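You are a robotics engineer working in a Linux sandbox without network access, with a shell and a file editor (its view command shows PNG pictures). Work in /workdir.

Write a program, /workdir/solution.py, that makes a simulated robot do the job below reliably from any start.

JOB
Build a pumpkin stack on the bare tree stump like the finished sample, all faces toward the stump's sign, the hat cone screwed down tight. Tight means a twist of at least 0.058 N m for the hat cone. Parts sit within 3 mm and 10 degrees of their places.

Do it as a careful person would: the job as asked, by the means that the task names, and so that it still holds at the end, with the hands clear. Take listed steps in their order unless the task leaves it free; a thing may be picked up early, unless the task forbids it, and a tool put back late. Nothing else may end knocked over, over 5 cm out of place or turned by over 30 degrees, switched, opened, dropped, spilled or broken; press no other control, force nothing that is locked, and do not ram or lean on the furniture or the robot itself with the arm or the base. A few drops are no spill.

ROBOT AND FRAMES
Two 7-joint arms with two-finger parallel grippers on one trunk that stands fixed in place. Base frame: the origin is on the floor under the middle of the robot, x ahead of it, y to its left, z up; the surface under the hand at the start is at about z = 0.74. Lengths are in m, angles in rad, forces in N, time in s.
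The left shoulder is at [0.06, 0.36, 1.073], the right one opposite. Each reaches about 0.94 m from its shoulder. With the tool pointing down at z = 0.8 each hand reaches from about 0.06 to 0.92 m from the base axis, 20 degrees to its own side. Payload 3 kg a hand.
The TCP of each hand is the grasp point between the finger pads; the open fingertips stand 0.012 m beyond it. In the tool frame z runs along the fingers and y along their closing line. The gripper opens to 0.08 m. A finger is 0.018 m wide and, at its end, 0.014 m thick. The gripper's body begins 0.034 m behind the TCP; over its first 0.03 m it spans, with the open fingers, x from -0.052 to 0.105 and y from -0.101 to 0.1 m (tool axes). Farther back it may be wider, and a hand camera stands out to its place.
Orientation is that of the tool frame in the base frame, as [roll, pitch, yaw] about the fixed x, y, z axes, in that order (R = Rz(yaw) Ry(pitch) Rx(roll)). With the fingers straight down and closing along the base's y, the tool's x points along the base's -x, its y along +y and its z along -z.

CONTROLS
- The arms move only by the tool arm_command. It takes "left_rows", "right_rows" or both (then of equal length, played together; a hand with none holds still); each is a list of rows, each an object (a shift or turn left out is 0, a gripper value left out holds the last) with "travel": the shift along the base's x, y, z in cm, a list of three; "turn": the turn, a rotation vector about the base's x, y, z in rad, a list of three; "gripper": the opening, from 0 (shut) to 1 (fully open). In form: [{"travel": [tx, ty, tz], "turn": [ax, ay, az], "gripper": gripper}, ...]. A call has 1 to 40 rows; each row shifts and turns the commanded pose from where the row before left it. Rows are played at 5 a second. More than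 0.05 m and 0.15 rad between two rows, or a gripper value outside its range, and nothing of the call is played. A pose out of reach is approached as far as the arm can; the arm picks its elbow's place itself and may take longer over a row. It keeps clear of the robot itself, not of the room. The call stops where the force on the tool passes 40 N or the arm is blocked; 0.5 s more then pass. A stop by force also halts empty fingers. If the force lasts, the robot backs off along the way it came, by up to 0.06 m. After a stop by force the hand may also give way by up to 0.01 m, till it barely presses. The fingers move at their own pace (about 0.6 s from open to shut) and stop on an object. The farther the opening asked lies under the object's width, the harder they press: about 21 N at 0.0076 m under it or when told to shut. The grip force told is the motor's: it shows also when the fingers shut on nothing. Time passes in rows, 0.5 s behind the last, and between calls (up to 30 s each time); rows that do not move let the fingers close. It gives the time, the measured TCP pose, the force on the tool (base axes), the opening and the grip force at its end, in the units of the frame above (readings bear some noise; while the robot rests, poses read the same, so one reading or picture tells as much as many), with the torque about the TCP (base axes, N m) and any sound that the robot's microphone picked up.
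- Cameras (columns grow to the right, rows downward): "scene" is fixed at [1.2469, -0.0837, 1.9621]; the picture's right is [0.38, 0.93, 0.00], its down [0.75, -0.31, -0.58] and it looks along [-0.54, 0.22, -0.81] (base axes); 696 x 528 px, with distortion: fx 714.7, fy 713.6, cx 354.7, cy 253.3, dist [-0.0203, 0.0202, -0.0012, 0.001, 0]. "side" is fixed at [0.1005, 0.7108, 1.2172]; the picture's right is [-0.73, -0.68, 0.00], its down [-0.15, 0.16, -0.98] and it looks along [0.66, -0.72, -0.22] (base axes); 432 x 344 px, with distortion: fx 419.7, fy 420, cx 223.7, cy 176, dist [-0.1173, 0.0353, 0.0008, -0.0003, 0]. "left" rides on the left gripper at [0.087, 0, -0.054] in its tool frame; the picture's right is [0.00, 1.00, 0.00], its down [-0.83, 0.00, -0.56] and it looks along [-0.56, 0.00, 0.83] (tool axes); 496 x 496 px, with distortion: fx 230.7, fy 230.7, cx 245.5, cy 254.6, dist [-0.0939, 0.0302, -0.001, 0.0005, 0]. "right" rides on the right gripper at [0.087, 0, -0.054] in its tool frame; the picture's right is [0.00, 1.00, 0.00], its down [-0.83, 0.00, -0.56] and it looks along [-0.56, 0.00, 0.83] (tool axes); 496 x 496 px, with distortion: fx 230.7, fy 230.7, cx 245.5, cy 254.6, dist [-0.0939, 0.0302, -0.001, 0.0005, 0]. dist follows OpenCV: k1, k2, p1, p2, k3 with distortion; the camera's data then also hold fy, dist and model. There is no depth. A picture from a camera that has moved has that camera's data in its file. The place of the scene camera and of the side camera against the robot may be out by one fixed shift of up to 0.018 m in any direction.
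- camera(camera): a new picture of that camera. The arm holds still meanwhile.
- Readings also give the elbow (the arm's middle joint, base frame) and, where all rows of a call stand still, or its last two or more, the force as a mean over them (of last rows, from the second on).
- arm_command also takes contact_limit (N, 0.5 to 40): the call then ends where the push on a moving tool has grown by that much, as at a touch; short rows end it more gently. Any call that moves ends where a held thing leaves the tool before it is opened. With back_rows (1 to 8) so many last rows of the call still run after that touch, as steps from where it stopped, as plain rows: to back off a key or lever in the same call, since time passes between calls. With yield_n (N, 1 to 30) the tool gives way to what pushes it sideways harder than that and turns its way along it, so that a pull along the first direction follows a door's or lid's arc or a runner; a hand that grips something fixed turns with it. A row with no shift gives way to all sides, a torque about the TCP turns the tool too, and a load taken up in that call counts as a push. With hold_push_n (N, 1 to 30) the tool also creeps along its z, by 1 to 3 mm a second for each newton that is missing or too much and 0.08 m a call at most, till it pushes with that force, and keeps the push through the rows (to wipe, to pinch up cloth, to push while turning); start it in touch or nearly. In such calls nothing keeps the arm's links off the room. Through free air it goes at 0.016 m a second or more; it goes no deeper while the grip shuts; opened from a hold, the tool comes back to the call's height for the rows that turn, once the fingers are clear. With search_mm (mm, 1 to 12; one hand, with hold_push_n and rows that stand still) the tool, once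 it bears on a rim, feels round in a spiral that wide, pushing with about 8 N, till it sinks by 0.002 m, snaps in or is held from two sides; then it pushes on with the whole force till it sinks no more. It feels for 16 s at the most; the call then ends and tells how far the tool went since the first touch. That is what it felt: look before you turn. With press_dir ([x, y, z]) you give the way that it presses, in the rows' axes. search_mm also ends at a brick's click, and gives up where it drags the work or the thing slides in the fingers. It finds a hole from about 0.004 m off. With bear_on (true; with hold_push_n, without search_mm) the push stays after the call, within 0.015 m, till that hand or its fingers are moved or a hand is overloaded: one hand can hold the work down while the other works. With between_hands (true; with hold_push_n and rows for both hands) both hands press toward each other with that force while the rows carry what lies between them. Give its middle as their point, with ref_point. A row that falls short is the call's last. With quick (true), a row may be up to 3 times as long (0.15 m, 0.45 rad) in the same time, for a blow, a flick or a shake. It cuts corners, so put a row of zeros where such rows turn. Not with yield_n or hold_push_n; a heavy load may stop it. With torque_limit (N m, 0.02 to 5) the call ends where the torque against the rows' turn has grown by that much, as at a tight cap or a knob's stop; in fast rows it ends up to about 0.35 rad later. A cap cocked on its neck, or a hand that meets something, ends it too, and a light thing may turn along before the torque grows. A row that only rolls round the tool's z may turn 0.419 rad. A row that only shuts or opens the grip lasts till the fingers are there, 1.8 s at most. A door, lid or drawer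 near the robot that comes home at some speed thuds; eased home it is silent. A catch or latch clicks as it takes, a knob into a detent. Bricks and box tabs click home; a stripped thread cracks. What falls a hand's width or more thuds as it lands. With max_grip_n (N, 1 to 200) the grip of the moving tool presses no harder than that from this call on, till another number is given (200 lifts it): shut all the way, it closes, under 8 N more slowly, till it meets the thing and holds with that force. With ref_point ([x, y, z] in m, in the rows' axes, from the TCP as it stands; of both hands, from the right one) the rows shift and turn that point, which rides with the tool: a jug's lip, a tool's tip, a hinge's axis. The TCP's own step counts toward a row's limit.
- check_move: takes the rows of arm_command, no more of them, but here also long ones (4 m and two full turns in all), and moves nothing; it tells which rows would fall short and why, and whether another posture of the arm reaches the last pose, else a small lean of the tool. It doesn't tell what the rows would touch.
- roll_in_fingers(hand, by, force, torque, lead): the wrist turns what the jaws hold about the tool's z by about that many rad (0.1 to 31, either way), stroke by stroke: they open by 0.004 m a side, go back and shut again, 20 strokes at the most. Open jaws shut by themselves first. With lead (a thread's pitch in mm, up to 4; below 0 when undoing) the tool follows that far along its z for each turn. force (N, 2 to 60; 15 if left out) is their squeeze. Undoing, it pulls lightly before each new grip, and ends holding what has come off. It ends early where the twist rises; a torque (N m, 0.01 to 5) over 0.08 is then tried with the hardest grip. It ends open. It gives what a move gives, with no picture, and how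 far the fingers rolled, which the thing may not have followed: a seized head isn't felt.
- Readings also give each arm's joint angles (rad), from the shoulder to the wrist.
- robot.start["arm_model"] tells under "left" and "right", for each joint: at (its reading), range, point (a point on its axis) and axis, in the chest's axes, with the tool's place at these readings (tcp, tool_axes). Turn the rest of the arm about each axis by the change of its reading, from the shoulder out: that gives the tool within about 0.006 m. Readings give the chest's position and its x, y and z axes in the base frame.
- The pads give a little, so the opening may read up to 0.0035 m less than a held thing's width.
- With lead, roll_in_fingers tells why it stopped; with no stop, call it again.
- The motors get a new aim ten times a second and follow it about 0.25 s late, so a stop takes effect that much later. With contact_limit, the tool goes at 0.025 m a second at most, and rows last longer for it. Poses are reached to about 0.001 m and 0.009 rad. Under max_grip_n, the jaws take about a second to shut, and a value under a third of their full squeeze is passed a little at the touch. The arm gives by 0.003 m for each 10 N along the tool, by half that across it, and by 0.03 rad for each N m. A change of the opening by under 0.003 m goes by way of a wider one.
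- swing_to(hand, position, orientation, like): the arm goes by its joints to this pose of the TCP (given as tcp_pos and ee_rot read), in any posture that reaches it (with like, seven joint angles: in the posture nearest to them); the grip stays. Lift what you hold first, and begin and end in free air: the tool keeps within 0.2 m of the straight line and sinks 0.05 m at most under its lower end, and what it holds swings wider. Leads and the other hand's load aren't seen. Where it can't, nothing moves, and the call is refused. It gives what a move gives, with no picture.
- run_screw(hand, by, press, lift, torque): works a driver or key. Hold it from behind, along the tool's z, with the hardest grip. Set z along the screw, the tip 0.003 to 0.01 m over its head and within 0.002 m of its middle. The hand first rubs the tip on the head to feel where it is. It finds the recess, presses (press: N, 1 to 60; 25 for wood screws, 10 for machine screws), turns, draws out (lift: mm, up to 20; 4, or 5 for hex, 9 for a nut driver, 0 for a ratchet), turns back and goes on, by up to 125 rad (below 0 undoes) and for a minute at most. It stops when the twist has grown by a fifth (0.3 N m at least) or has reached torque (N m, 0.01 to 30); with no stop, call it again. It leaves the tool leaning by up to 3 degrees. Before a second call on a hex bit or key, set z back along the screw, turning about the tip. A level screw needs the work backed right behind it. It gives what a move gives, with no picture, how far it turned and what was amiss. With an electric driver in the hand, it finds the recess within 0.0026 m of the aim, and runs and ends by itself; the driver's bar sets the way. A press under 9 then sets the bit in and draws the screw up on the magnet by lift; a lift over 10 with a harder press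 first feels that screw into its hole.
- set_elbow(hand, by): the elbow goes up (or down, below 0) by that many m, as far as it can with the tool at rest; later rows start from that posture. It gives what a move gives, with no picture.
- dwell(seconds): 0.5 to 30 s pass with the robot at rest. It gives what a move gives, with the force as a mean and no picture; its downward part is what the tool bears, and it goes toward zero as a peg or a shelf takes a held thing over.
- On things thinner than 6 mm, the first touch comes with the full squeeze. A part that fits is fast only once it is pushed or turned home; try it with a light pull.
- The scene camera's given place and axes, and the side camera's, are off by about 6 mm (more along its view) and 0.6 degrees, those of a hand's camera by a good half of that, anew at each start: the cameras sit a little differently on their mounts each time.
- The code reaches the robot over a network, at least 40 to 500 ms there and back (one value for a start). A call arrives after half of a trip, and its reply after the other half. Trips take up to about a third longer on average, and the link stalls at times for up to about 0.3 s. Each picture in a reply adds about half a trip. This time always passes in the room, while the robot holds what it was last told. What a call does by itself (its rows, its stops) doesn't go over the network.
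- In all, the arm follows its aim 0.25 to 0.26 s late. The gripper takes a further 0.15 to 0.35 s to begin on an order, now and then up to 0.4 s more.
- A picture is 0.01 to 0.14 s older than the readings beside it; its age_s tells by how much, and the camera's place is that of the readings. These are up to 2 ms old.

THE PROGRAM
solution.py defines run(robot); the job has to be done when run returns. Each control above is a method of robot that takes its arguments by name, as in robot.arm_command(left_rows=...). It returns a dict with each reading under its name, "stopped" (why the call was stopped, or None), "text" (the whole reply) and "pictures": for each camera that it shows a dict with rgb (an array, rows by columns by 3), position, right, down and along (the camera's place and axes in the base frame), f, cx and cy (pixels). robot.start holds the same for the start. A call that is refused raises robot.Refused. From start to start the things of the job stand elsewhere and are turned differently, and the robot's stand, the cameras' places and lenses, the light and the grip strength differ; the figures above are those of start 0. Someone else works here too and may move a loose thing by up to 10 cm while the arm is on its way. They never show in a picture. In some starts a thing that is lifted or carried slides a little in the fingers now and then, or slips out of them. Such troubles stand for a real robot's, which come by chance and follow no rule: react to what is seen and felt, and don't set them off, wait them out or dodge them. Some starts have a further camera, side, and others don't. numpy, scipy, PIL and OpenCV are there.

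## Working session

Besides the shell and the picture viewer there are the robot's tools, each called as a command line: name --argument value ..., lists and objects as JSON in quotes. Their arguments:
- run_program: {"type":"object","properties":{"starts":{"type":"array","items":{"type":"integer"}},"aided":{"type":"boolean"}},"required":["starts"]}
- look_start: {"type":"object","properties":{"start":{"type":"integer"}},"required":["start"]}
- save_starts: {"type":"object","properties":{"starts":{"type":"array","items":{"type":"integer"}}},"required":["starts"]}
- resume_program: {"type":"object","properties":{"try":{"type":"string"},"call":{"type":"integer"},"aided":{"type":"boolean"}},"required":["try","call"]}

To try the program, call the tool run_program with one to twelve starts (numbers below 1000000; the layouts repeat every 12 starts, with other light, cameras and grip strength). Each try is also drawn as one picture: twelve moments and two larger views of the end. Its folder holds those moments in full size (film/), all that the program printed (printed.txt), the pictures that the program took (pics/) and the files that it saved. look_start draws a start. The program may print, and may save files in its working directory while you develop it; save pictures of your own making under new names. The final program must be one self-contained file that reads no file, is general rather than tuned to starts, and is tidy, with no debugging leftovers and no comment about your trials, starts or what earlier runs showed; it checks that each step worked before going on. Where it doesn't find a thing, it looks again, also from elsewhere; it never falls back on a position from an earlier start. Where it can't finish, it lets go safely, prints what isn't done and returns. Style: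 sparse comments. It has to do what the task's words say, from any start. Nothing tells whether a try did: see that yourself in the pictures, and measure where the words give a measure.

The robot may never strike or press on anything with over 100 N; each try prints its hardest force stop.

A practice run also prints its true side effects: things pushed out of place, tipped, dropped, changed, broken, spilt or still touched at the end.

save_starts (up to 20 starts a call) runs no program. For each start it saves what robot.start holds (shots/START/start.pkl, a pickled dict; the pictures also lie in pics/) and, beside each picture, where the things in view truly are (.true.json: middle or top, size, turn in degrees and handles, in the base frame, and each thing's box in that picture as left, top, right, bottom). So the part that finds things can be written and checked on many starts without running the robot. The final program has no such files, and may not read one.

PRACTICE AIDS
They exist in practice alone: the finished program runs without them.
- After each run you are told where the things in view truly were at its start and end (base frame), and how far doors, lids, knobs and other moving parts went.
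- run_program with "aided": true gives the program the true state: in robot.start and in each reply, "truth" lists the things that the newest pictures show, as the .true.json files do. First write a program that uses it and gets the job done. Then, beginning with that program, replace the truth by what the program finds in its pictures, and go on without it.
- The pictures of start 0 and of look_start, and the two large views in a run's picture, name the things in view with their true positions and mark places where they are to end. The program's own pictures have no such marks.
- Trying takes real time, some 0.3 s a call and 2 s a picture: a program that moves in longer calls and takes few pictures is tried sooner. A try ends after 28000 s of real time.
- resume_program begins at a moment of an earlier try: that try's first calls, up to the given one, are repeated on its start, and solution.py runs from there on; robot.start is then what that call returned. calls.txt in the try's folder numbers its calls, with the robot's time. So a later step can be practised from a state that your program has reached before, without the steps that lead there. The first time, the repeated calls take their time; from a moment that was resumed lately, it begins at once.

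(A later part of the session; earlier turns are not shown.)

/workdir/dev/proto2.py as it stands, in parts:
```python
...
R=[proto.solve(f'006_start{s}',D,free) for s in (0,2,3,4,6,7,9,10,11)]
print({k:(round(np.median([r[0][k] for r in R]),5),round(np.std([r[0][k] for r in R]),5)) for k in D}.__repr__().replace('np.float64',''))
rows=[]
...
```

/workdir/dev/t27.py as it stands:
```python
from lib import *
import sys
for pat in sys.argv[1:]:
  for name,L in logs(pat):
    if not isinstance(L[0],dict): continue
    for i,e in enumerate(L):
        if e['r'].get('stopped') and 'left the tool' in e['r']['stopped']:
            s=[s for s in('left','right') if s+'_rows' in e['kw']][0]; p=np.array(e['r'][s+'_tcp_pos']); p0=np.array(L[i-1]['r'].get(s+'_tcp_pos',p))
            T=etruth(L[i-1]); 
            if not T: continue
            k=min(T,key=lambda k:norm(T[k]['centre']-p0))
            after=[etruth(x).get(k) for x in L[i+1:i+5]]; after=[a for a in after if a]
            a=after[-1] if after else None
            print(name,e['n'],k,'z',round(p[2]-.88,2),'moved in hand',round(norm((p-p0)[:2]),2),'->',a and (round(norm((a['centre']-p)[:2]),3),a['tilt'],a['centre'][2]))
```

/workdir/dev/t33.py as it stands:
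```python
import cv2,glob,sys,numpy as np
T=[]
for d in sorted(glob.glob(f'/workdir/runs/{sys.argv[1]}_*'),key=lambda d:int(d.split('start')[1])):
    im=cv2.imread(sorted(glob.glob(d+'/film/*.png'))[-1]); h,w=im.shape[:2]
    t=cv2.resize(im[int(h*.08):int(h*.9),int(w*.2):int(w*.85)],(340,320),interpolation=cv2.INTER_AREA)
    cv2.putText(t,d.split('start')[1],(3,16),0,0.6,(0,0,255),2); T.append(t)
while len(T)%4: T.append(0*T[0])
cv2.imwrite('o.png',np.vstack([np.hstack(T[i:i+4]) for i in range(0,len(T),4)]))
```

View /workdir/dev/o.png

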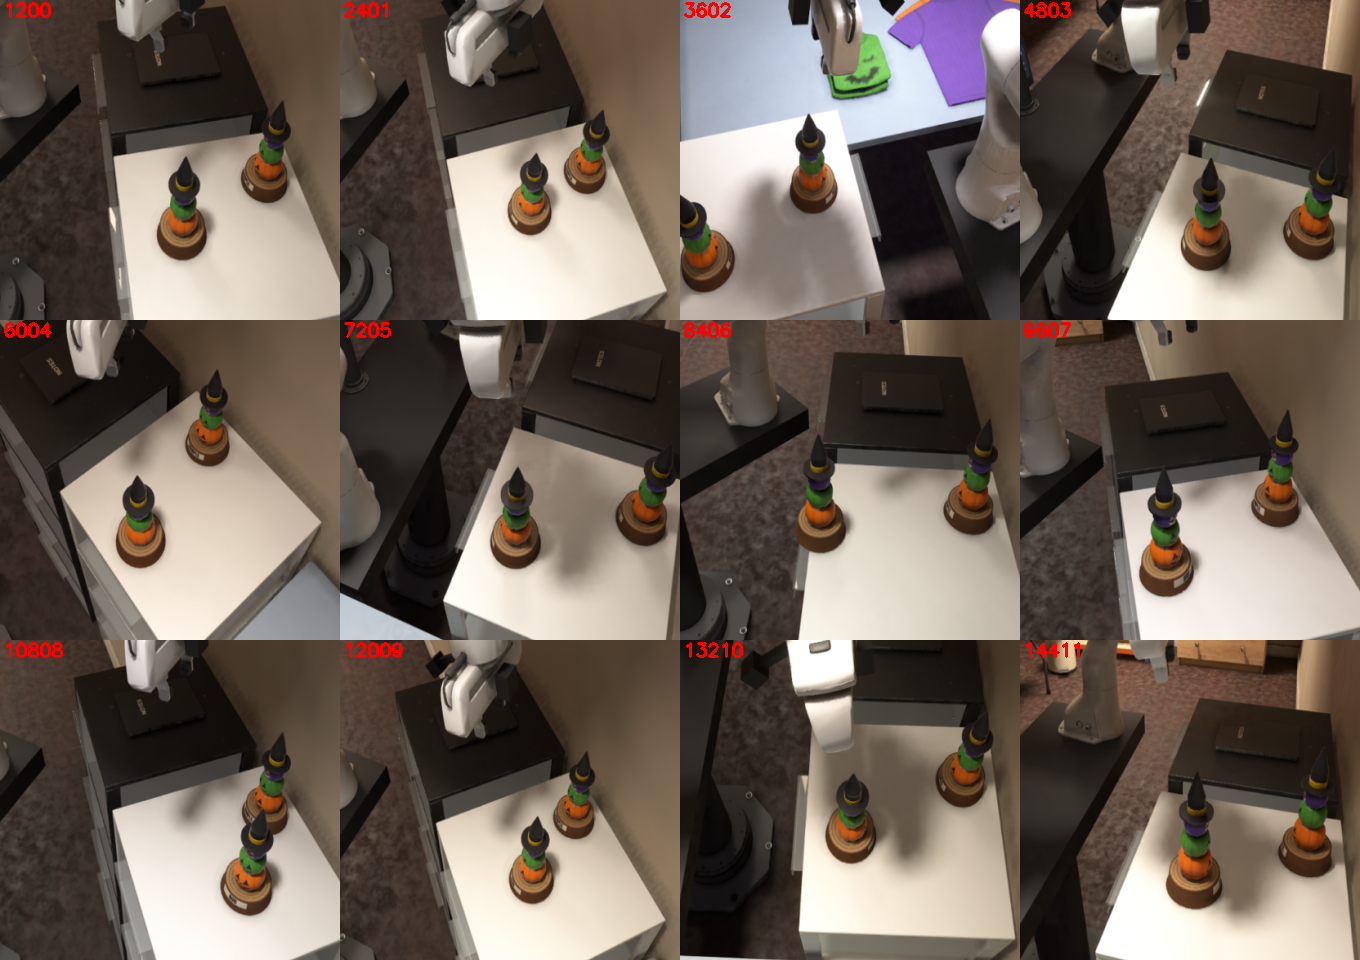

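run_program --starts '[120000,240001,360002,480003,600004,720005,840006,960007,180008,300009,420010,540011]'

```text
start 120000: the program ran to its end; ended at 518 s after 230 calls; force stops 0; side effects: none; picture: runs/028_start120000/film.png
truly, at the start (base frame, m): bare tree stump middle [0.744, 0.213, 0.959], turned -123.0 degrees; large pumpkin head middle [0.902, 0.217, 0.9], turned -137.0 degrees; middle pumpkin head middle [0.673, 0.132, 0.897], turned 96.0 degrees; small pumpkin head middle [0.65, 0.344, 0.894], turned -156.0 degrees; hat brim middle [0.589, 0.278, 0.887], turned -142.0 degrees; hat cone middle [0.822, 0.123, 0.905], turned 122.0 degrees; notebook middle [0.449, 0.59, 0.886], turned 135.0 degrees
truly, at the end (base frame, m): bare tree stump middle [0.714, 0.213, 0.959], turned -123.0 degrees; large pumpkin head middle [0.714, 0.212, 0.93], turned -123.0 degrees; middle pumpkin head middle [0.714, 0.212, 0.967], turned -123.0 degrees; small pumpkin head middle [0.714, 0.212, 0.998], turned -123.0 degrees; hat brim middle [0.714, 0.212, 1.02], turned -123.0 degrees; hat cone middle [0.714, 0.213, 1.052], turned 99.0 degrees; finished sample stack middle [0.799, 0.41, 0.979], turned -45.0 degrees
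truly, parts that move: top white drawer tower drawer slides from 0 (shut) to 304 (open) mm: 0 at the start, 0 to 0 on the way, 0 at the end; second white drawer tower drawer slides from 0 (shut) to 304 (open) mm: 0 at the start, 0 to 0 on the way, 0 at the end; top drawer slides from 0 (shut) to 304 (open) mm: 0 at the start, 0 to 0 on the way, 0 at the end
The stack is built; the hat cone held against a twist of 0.12 N m.

start 240001: the program ran to its end; ended at 550 s after 226 calls; force stops 0; side effects: none; picture: runs/028_start240001/film.png
truly, at the start (base frame, m): bare tree stump middle [0.737, 0.268, 0.959], turned -47.0 degrees; large pumpkin head middle [0.658, 0.344, 0.9], turned -113.0 degrees; middle pumpkin head middle [0.783, 0.113, 0.897], turned 137.0 degrees; small pumpkin head middle [0.729, 0.057, 0.894], turned -132.0 degrees; hat brim middle [0.633, 0.191, 0.887], turned -12.0 degrees; hat cone middle [0.884, 0.297, 0.905], turned -84.0 degrees; notebook middle [0.449, 0.59, 0.886], turned 135.0 degrees
truly, at the end (base frame, m): bare tree stump middle [0.725, 0.21, 0.959], turned -44.0 degrees; large pumpkin head middle [0.725, 0.21, 0.93], turned -45.0 degrees; middle pumpkin head middle [0.725, 0.21, 0.967], turned -45.0 degrees; small pumpkin head middle [0.725, 0.21, 0.998], turned -45.0 degrees; hat brim middle [0.725, 0.21, 1.02], turned -45.0 degrees; hat cone middle [0.725, 0.21, 1.052], turned -116.0 degrees; finished sample stack middle [0.799, 0.41, 0.979], turned -45.0 degrees
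truly, parts that move: top white drawer tower drawer slides from 0 (shut) to 304 (open) mm: 0 at the start, 0 to 0 on the way, 0 at the end; top drawer slides from 0 (shut) to 304 (open) mm: 0 at the start, 0 to 0 on the way, 0 at the end; second white drawer tower drawer slides from 0 (shut) to 304 (open) mm: 0 at the start, 0 to 0 on the way, 0 at the end
The stack is built; the hat cone held against a twist of 0.12 N m.

start 360002: the program ran to its end; ended at 511 s after 213 calls; force stops 0; side effects: none; picture: runs/028_start360002/film.png
truly, at the start (base frame, m): bare tree stump middle [0.481, -0.368, 0.959], turned -122.0 degrees; large pumpkin head middle [0.592, -0.214, 0.9], turned 106.0 degrees; middle pumpkin head middle [0.464, -0.477, 0.897], turned -179.0 degrees; small pumpkin head middle [0.659, -0.393, 0.894], turned 174.0 degrees; hat brim middle [0.467, -0.215, 0.887], turned 146.0 degrees; hat cone middle [0.552, -0.475, 0.905], turned -179.0 degrees; notebook middle [0.585, 0.1, 0.886], turned 90.0 degrees; finished sample stack middle [0.705, -0.275, 0.979], turned -90.0 degrees
truly, at the end (base frame, m): bare tree stump middle [0.482, -0.368, 0.959], turned -120.0 degrees; large pumpkin head middle [0.482, -0.368, 0.93], turned -120.0 degrees; middle pumpkin head middle [0.482, -0.368, 0.967], turned -120.0 degrees; small pumpkin head middle [0.482, -0.368, 0.998], turned -120.0 degrees; hat brim middle [0.482, -0.368, 1.02], turned 150.0 degrees; hat cone middle [0.482, -0.368, 1.052], turned 157.0 degrees; finished sample stack middle [0.705, -0.275, 0.979], turned -90.0 degrees
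truly, parts that move: top white drawer tower drawer slides from 0 (shut) to 304 (open) mm: 0 at the start, 0 to 0 on the way, 0 at the end; top drawer slides from 0 (shut) to 304 (open) mm: 0 at the start, 0 to 0 on the way, 0 at the end; second white drawer tower drawer slides from 0 (shut) to 304 (open) mm: 0 at the start, 0 to 0 on the way, 0 at the end
The stack is built; the hat cone held against a twist of 0.13 N m.

start 480003: the program ran to its end; ended at 377 s after 129 calls; force stops 0; side effects: stack large on the floor; picture: runs/028_start480003/film.png
truly, at the start (base frame, m): bare tree stump middle [0.565, -0.363, 0.959], turned -82.0 degrees; large pumpkin head middle [0.572, -0.22, 0.9], turned -88.0 degrees; middle pumpkin head middle [0.653, -0.257, 0.897], turned 139.0 degrees; small pumpkin head middle [0.466, -0.392, 0.894], turned -125.0 degrees; hat brim middle [0.557, -0.477, 0.887], turned -175.0 degrees; hat cone middle [0.7, -0.415, 0.905], turned -19.0 degrees; notebook middle [0.635, 0.1, 0.886], turned 90.0 degrees
truly, at the end (base frame, m): bare tree stump middle [0.565, -0.363, 0.959], turned -82.0 degrees; large pumpkin head middle [0.628, -0.11, 0.024], turned 151.0 degrees; middle pumpkin head middle [0.653, -0.257, 0.897], turned 139.0 degrees; small pumpkin head middle [0.466, -0.392, 0.894], turned -125.0 degrees; hat brim middle [0.557, -0.477, 0.887], turned -175.0 degrees; hat cone middle [0.7, -0.415, 0.905], turned -19.0 degrees; finished sample stack middle [0.755, -0.275, 0.979], turned -90.0 degrees
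truly, parts that move: top drawer slides from 0 (shut) to 304 (open) mm: 0 at the start, 0 to 0 on the way, 0 at the end; top white drawer tower drawer slides from 0 (shut) to 304 (open) mm: 0 at the start, 0 to 0 on the way, -0 at the end; second white drawer tower drawer slides from 0 (shut) to 304 (open) mm: 0 at the start, 0 to 0 on the way, 0 at the end
Setback: the fingers have lost their hold.
Setback: the orange pumpkin is nowhere to be seen.
Setback: the orange pumpkin is nowhere to be seen.
Setback: the orange pumpkin is nowhere to be seen.
Setback: the orange pumpkin is nowhere to be seen.
Not done: orange pumpkin, green pumpkin, purple pumpkin, hat brim, hat cone (the orange pumpkin is nowhere to be seen).

start 600004: the program ran to its end; ended at 527 s after 221 calls; force stops 0; side effects: none; picture: runs/028_start600004/film.png
truly, at the start (base frame, m): bare tree stump middle [0.638, 0.159, 0.959], turned -128.0 degrees; large pumpkin head middle [0.636, 0.362, 0.9], turned -135.0 degrees; middle pumpkin head middle [0.734, 0.044, 0.897], turned 38.0 degrees; small pumpkin head middle [0.83, 0.145, 0.894], turned -35.0 degrees; hat brim middle [0.716, 0.258, 0.887], turned -142.0 degrees; hat cone middle [0.903, 0.235, 0.905], turned 37.0 degrees; finished sample stack middle [0.764, 0.375, 0.979], turned -45.0 degrees; notebook middle [0.414, 0.555, 0.886], turned 135.0 degrees; folded green t-shirt middle [0.828, -0.294, 0.77], turned -134.0 degrees
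truly, at the end (base frame, m): bare tree stump middle [0.64, 0.159, 0.959], turned -129.0 degrees; large pumpkin head middle [0.64, 0.159, 0.93], turned -129.0 degrees; middle pumpkin head middle [0.64, 0.159, 0.967], turned -129.0 degrees; small pumpkin head middle [0.64, 0.159, 0.998], turned -129.0 degrees; hat brim middle [0.64, 0.159, 1.02], turned -129.0 degrees; hat cone middle [0.64, 0.159, 1.052], turned -1.0 degrees; finished sample stack middle [0.764, 0.375, 0.979], turned -45.0 degrees
truly, parts that move: top drawer slides from 0 (shut) to 304 (open) mm: 0 at the start, 0 to 0 on the way, 0 at the end; top white drawer tower drawer slides from 0 (shut) to 304 (open) mm: 0 at the start, 0 to 0 on the way, 0 at the end; second white drawer tower drawer slides from 0 (shut) to 304 (open) mm: 0 at the start, 0 to 0 on the way, 0 at the end
The stack is built; the hat cone held against a twist of 0.12 N m.

start 720005: the program ran to its end; ended at 569 s after 223 calls; force stops 0; side effects: none; picture: runs/028_start720005/film.png
truly, at the start (base frame, m): bare tree stump middle [0.541, -0.318, 0.959], turned -81.0 degrees; large pumpkin head middle [0.577, -0.169, 0.9], turned -65.0 degrees; middle pumpkin head middle [0.45, -0.433, 0.897], turned -32.0 degrees; small pumpkin head middle [0.451, -0.171, 0.894], turned 180.0 degrees; hat brim middle [0.57, -0.428, 0.887], turned -72.0 degrees; hat cone middle [0.443, -0.231, 0.905], turned -36.0 degrees; finished sample stack middle [0.705, -0.225, 0.979], turned -90.0 degrees; notebook middle [0.585, 0.15, 0.886], turned 90.0 degrees
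truly, at the end (base frame, m): bare tree stump middle [0.542, -0.319, 0.959], turned -81.0 degrees; large pumpkin head middle [0.542, -0.319, 0.93], turned -82.0 degrees; middle pumpkin head middle [0.541, -0.319, 0.967], turned -81.0 degrees; small pumpkin head middle [0.541, -0.319, 0.998], turned -81.0 degrees; hat brim middle [0.542, -0.319, 1.02], turned -82.0 degrees; hat cone middle [0.542, -0.319, 1.052], turned -44.0 degrees; finished sample stack middle [0.705, -0.225, 0.979], turned -90.0 degrees
truly, parts that move: top drawer slides from 0 (shut) to 304 (open) mm: 0 at the start, 0 to 0 on the way, 0 at the end; top white drawer tower drawer slides from 0 (shut) to 304 (open) mm: 0 at the start, 0 to 0 on the way, 0 at the end; second white drawer tower drawer slides from 0 (shut) to 304 (open) mm: 0 at the start, 0 to 0 on the way, 0 at the end
The stack is built; the hat cone held against a twist of 0.13 N m.

start 840006: the program ran to its end; ended at 517 s after 231 calls; force stops 0; side effects: none; picture: runs/028_start840006/film.png
truly, at the start (base frame, m): bare tree stump middle [0.629, 0.159, 0.959], turned -99.0 degrees; large pumpkin head middle [0.836, 0.228, 0.9], turned -173.0 degrees; middle pumpkin head middle [0.668, 0.369, 0.897], turned -135.0 degrees; small pumpkin head middle [0.704, 0.268, 0.894], turned 20.0 degrees; hat brim middle [0.782, 0.112, 0.887], turned 104.0 degrees; hat cone middle [0.922, 0.301, 0.905], turned 116.0 degrees; notebook middle [0.449, 0.59, 0.886], turned 135.0 degrees; finished sample stack middle [0.799, 0.41, 0.979], turned -45.0 degrees
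truly, at the end (base frame, m): bare tree stump middle [0.698, 0.136, 0.959], turned -103.0 degrees; large pumpkin head middle [0.698, 0.136, 0.93], turned -104.0 degrees; middle pumpkin head middle [0.698, 0.136, 0.967], turned -104.0 degrees; small pumpkin head middle [0.698, 0.136, 0.998], turned -104.0 degrees; hat brim middle [0.698, 0.136, 1.02], turned 76.0 degrees; hat cone middle [0.698, 0.136, 1.052], turned 86.0 degrees; finished sample stack middle [0.799, 0.41, 0.979], turned -45.0 degrees
truly, parts that move: top white drawer tower drawer slides from 0 (shut) to 304 (open) mm: 0 at the start, 0 to 0 on the way, 0 at the end; top drawer slides from 0 (shut) to 304 (open) mm: 0 at the start, 0 to 0 on the way, 0 at the end; second white drawer tower drawer slides from 0 (shut) to 304 (open) mm: 0 at the start, 0 to 0 on the way, 0 at the end
The stack is built; the hat cone held against a twist of 0.13 N m.

start 960007: the program ran to its end; ended at 741 s after 308 calls; force stops 0; side effects: none; picture: runs/028_start960007/film.png
truly, at the start (base frame, m): bare tree stump middle [0.646, 0.158, 0.959], turned 87.0 degrees; large pumpkin head middle [0.566, 0.267, 0.9], turned 89.0 degrees; middle pumpkin head middle [0.776, 0.102, 0.897], turned -24.0 degrees; small pumpkin head middle [0.753, 0.21, 0.894], turned 62.0 degrees; hat brim middle [0.83, 0.271, 0.887], turned -51.0 degrees; hat cone middle [0.918, 0.249, 0.905], turned -28.0 degrees; notebook middle [0.414, 0.555, 0.886], turned 135.0 degrees; finished sample stack middle [0.764, 0.375, 0.979], turned -45.0 degrees
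truly, at the end (base frame, m): bare tree stump middle [0.667, 0.258, 0.959], turned 82.0 degrees; large pumpkin head middle [0.667, 0.258, 0.93], turned 82.0 degrees; middle pumpkin head middle [0.667, 0.258, 0.967], turned 82.0 degrees; small pumpkin head middle [0.667, 0.258, 0.998], turned 81.0 degrees; hat brim middle [0.667, 0.258, 1.02], turned -9.0 degrees; hat cone middle [0.667, 0.258, 1.052], turned -44.0 degrees; finished sample stack middle [0.764, 0.375, 0.979], turned -45.0 degrees
truly, parts that move: top white drawer tower drawer slides from 0 (shut) to 304 (open) mm: 0 at the start, 0 to 0 on the way, 0 at the end; top drawer slides from 0 (shut) to 304 (open) mm: 0 at the start, 0 to 0 on the way, 0 at the end; second white drawer tower drawer slides from 0 (shut) to 304 (open) mm: 0 at the start, 0 to 0 on the way, 0 at the end
Setback: the fingers have lost their hold.
The stack is built; the hat cone held against a twist of 0.12 N m.

start 180008: the program ran to its end; ended at 728 s after 327 calls; force stops 0; side effects: none; picture: runs/028_start180008/film.png
truly, at the start (base frame, m): bare tree stump middle [0.851, 0.274, 0.959], turned -22.0 degrees; large pumpkin head middle [0.649, 0.371, 0.9], turned -42.0 degrees; middle pumpkin head middle [0.648, 0.269, 0.897], turned -53.0 degrees; small pumpkin head middle [0.595, 0.317, 0.894], turned -29.0 degrees; hat brim middle [0.789, 0.173, 0.887], turned -136.0 degrees; hat cone middle [0.716, 0.394, 0.905], turned 126.0 degrees; notebook middle [0.484, 0.626, 0.886], turned 135.0 degrees; finished sample stack middle [0.834, 0.445, 0.979], turned -45.0 degrees
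truly, at the end (base frame, m): bare tree stump middle [0.852, 0.273, 0.959], turned -21.0 degrees; large pumpkin head middle [0.851, 0.272, 0.93], turned -21.0 degrees; middle pumpkin head middle [0.852, 0.272, 0.967], turned -23.0 degrees; small pumpkin head middle [0.852, 0.272, 0.998], turned -21.0 degrees; hat brim middle [0.852, 0.273, 1.02], turned 158.0 degrees; hat cone middle [0.852, 0.273, 1.052], turned 56.0 degrees; finished sample stack middle [0.834, 0.445, 0.979], turned -45.0 degrees
truly, parts that move: top drawer slides from 0 (shut) to 304 (open) mm: 0 at the start, 0 to 0 on the way, 0 at the end; top white drawer tower drawer slides from 0 (shut) to 304 (open) mm: 0 at the start, 0 to 0 on the way, 0 at the end; second white drawer tower drawer slides from 0 (shut) to 304 (open) mm: 0 at the start, 0 to 0 on the way, 0 at the end
Setback: the fingers have lost their hold.
The stack is built; the hat cone held against a twist of 0.13 N m.

start 300009: the program ran to its end; ended at 964 s after 351 calls; force stops 0; side effects: none; picture: runs/028_start300009/film.png
truly, at the start (base frame, m): bare tree stump middle [0.746, 0.257, 0.959], turned -48.0 degrees; large pumpkin head middle [0.65, 0.349, 0.9], turned -126.0 degrees; middle pumpkin head middle [0.727, 0.115, 0.897], turned 108.0 degrees; small pumpkin head middle [0.585, 0.263, 0.894], turned -100.0 degrees; hat brim middle [0.879, 0.319, 0.887], turned -125.0 degrees; hat cone middle [0.809, 0.175, 0.905], turned 46.0 degrees; notebook middle [0.414, 0.626, 0.886], turned 135.0 degrees; finished sample stack middle [0.764, 0.445, 0.979], turned -45.0 degrees
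truly, at the end (base frame, m): bare tree stump middle [0.718, 0.27, 0.959], turned -48.0 degrees; large pumpkin head middle [0.717, 0.27, 0.93], turned -49.0 degrees; middle pumpkin head middle [0.717, 0.27, 0.967], turned -49.0 degrees; small pumpkin head middle [0.718, 0.27, 0.998], turned -49.0 degrees; hat brim middle [0.718, 0.27, 1.02], turned -139.0 degrees; hat cone middle [0.718, 0.27, 1.052], turned 34.0 degrees; finished sample stack middle [0.764, 0.445, 0.979], turned -45.0 degrees
truly, parts that move: top white drawer tower drawer slides from 0 (shut) to 304 (open) mm: 0 at the start, 0 to 0 on the way, 0 at the end; top drawer slides from 0 (shut) to 304 (open) mm: 0 at the start, 0 to 0 on the way, 0 at the end; second white drawer tower drawer slides from 0 (shut) to 304 (open) mm: 0 at the start, 0 to 0 on the way, 0 at the end
Setback: the fingers have lost their hold.
The stack is built; the hat cone held against a twist of 0.13 N m.

start 420010: the program ran to its end; ended at 634 s after 265 calls; force stops 0; side effects: none; picture: runs/028_start420010/film.png
truly, at the start (base frame, m): bare tree stump middle [0.529, -0.333, 0.959], turned 82.0 degrees; large pumpkin head middle [0.567, -0.219, 0.9], turned -48.0 degrees; middle pumpkin head middle [0.655, -0.32, 0.897], turned 172.0 degrees; small pumpkin head middle [0.46, -0.225, 0.894], turned 168.0 degrees; hat brim middle [0.674, -0.437, 0.887], turned 85.0 degrees; hat cone middle [0.658, -0.253, 0.905], turned 5.0 degrees; finished sample stack middle [0.755, -0.225, 0.979], turned -90.0 degrees; notebook middle [0.635, 0.15, 0.886], turned 90.0 degrees
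truly, at the end (base frame, m): bare tree stump middle [0.531, -0.333, 0.959], turned 83.0 degrees; large pumpkin head middle [0.531, -0.333, 0.93], turned 83.0 degrees; middle pumpkin head middle [0.531, -0.333, 0.967], turned 82.0 degrees; small pumpkin head middle [0.531, -0.333, 0.998], turned 81.0 degrees; hat brim middle [0.531, -0.333, 1.02], turned 172.0 degrees; hat cone middle [0.531, -0.333, 1.052], turned -11.0 degrees; finished sample stack middle [0.755, -0.225, 0.979], turned -90.0 degrees
truly, parts that move: top white drawer tower drawer slides from 0 (shut) to 304 (open) mm: 0 at the start, 0 to 0 on the way, 0 at the end; top drawer slides from 0 (shut) to 304 (open) mm: 0 at the start, 0 to 0 on the way, 0 at the end; second white drawer tower drawer slides from 0 (shut) to 304 (open) mm: 0 at the start, 0 to 0 on the way, 0 at the end
Setback: the fingers have lost their hold.
Setback: the fingers have lost their hold.
The stack is built; the hat cone held against a twist of 0.12 N m.

start 540011: the program ran to its end; ended at 608 s after 240 calls; force stops 0; side effects: none; picture: runs/028_start540011/film.png
truly, at the start (base frame, m): bare tree stump middle [0.514, -0.337, 0.959], turned 91.0 degrees; large pumpkin head middle [0.433, -0.206, 0.9], turned 30.0 degrees; middle pumpkin head middle [0.554, -0.237, 0.897], turned -172.0 degrees; small pumpkin head middle [0.689, -0.399, 0.894], turned 30.0 degrees; hat brim middle [0.496, -0.436, 0.887], turned -2.0 degrees; hat cone middle [0.424, -0.279, 0.905], turned 7.0 degrees; finished sample stack middle [0.705, -0.225, 0.979], turned -90.0 degrees; notebook middle [0.585, 0.15, 0.886], turned 90.0 degrees
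truly, at the end (base frame, m): bare tree stump middle [0.516, -0.337, 0.959], turned 91.0 degrees; large pumpkin head middle [0.516, -0.337, 0.93], turned 91.0 degrees; middle pumpkin head middle [0.516, -0.337, 0.967], turned 91.0 degrees; small pumpkin head middle [0.516, -0.337, 0.998], turned 91.0 degrees; hat brim middle [0.516, -0.337, 1.02], turned 1.0 degrees; hat cone middle [0.516, -0.337, 1.052], turned -16.0 degrees; finished sample stack middle [0.705, -0.225, 0.979], turned -90.0 degrees
truly, parts that move: top white drawer tower drawer slides from 0 (shut) to 304 (open) mm: 0 at the start, 0 to 0 on the way, 0 at the end; top drawer slides from 0 (shut) to 304 (open) mm: 0 at the start, 0 to 0 on the way, 0 at the end; second white drawer tower drawer slides from 0 (shut) to 304 (open) mm: 0 at the start, 0 to 0 on the way, 0 at the end
The stack is built; the hat cone held against a twist of 0.12 N m.
```

View /workdir/runs/028_start480003/film.png

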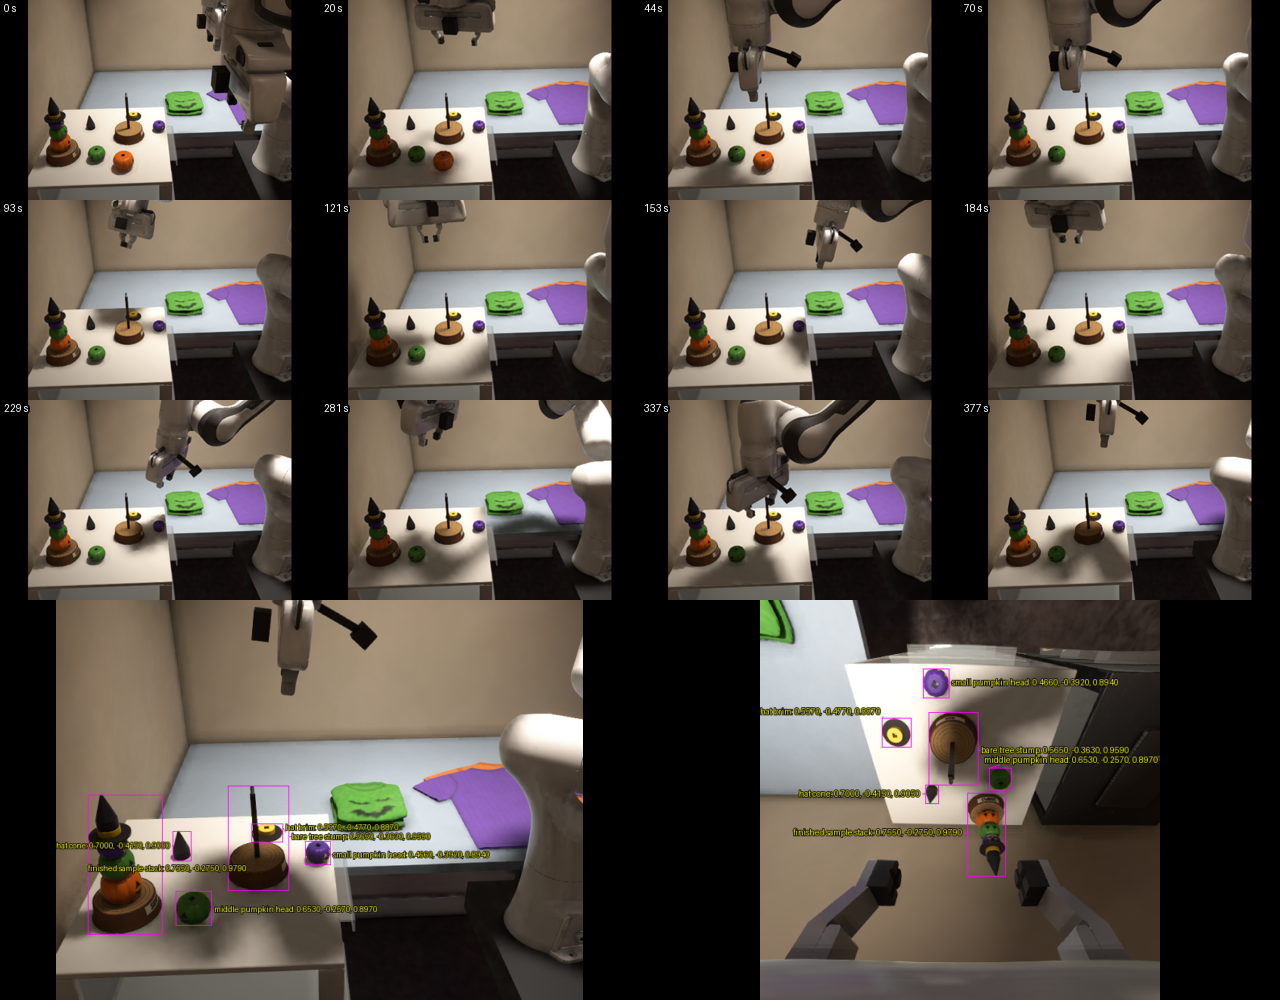

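```bash
cd /workdir && ls runs/028_start480003/film; sed -n 15,45p runs/028_start480003/calls.txt | cut -c1-200 | tr '\n' ';'; cd dev; python t27.py '01[4-9]_*' '02[01]_*' 2>&1 | sed 's/np.float64//' | cut -c1-200 | tail -30
```

```text
00_0s.png
01_20s.png
02_44s.png
03_70s.png
04_93s.png
05_121s.png
06_153s.png
07_184s.png
08_229s.png
09_281s.png
10_337s.png
11_377s.png
15 53.6 s arm_command;16 54.9 s arm_command;17 55.4 s camera;18 58.4 s arm_command;19 60.6 s arm_command;20 61.9 s arm_command;21 63.2 s arm_command;22 65.3 s arm_command;23 69.6 s arm_command;24 71.5 s arm_command;25 75.3 s arm_command;26 75.7 s camera;27 79.8 s arm_command;28 80.2 s camera;29 85.0 s arm_command;30 88.3 s arm_command;31 88.7 s camera;32 93.5 s arm_command;33 95.8 s arm_command;34 96.2 s camera;35 101.9 s arm_command;36 104.1 s arm_command;37 104.5 s camera;38 108.8 s arm_command;39 109.2 s camera;40 114.0 s arm_command;41 114.4 s camera;42 121.4 s arm_command;43 121.8 s camera;44 126.8 s arm_command;45 127.2 s camera;016_start0 99 purple z 0.25 moved in hand 0.0 -> ((0.002), 0, 0.894)
020_start48 28 orange z 0.11 moved in hand 0.0 -> ((0.008), 0, 0.9)
020_start51 19 orange z 0.25 moved in hand 0.1 -> ((0.108), 180, 0.9)
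020_start51 123 orange z 0.25 moved in hand 0.01 -> ((0.686), 0, 0.02)
020_start55 85 purple z 0.16 moved in hand 0.0 -> ((0.081), 180, 0.894)
020_start55 155 purple z 0.25 moved in hand 0.0 -> ((0.142), 0, 0.894)
020_start55 193 purple z 0.25 moved in hand 0.04 -> ((0.015), 0, 0.894)
020_start57 43 orange z 0.12 moved in hand 0.0 -> ((0.023), 0, 0.9)
```

```bash
cd /workdir && cmp solution.py runs/028_start120000/solution.py && cmp solution.py runs/027_start1200/solution.py && echo same; grep -n "^import\|^from\|#" solution.py; grep -c "lost their hold" runs/02[78]_*/printed.txt | grep -v ":0"; grep -ho "twist of [0-9.]*" runs/02[78]_*/printed.txt | sort | uniq -c; cd dev && python t33.py 028
```

```text
same
3:import itertools
5:import cv2
6:import numpy as np
7:from scipy import ndimage
8:from scipy.spatial.transform import Rotation as Rot
86:# Range of hue in degrees, range of saturation, least relative step at the rim.
442:    # From straight above, the bright table shows through a pumpkin's hole.
828:# How far the stud may reach up between the fingers before it meets the palm.
runs/027_start6004/printed.txt:1
runs/028_start180008/printed.txt:1
runs/028_start300009/printed.txt:1
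runs/028_start420010/printed.txt:2
runs/028_start480003/printed.txt:1
runs/028_start960007/printed.txt:1
     16 twist of 0.12
      6 twist of 0.13
      1 twist of 0.14
```

View /workdir/dev/o.png

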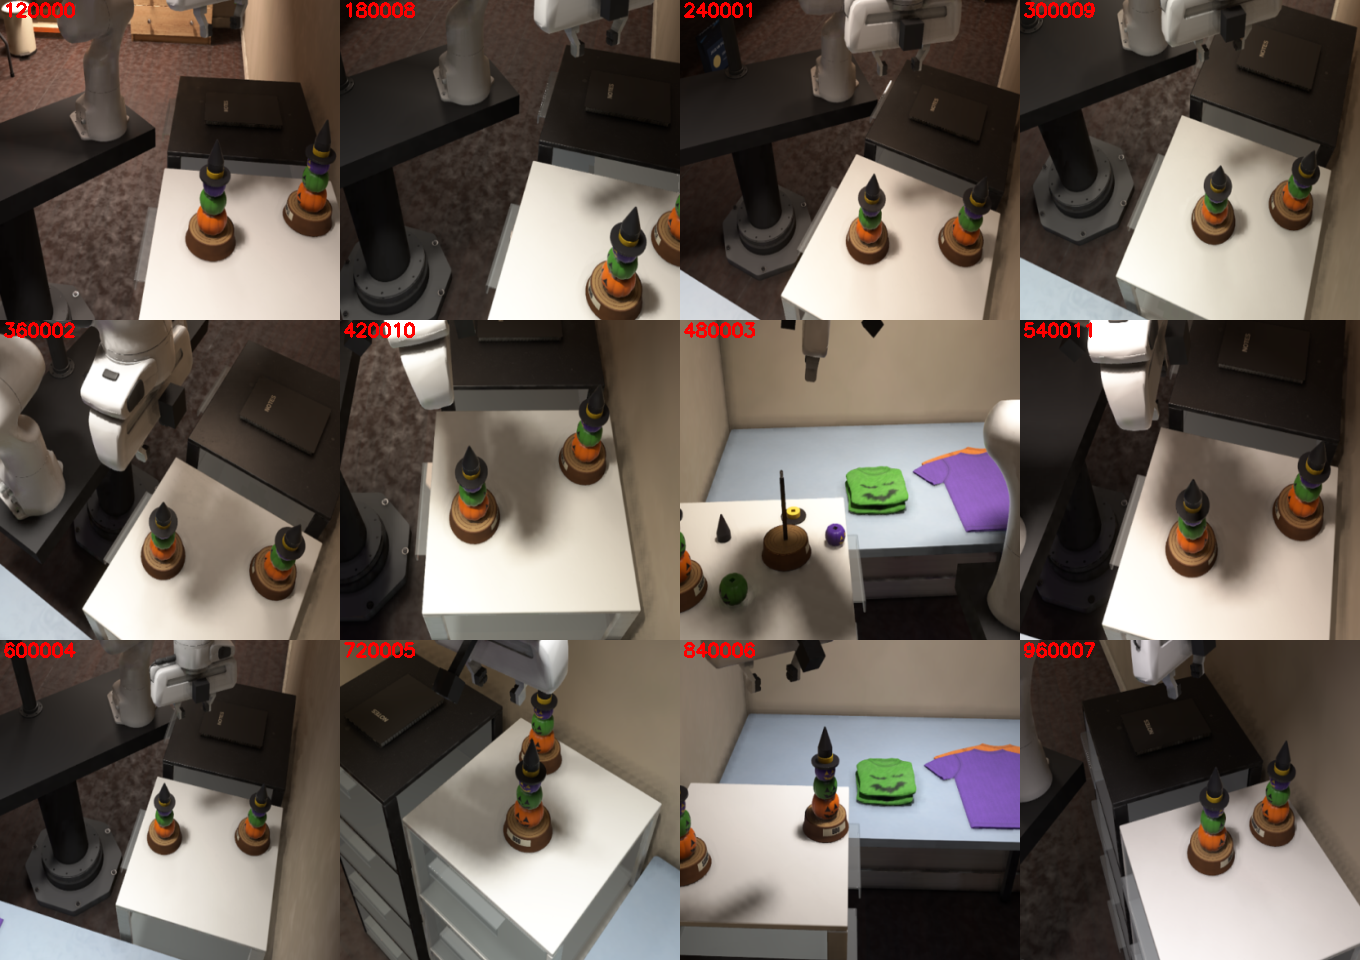

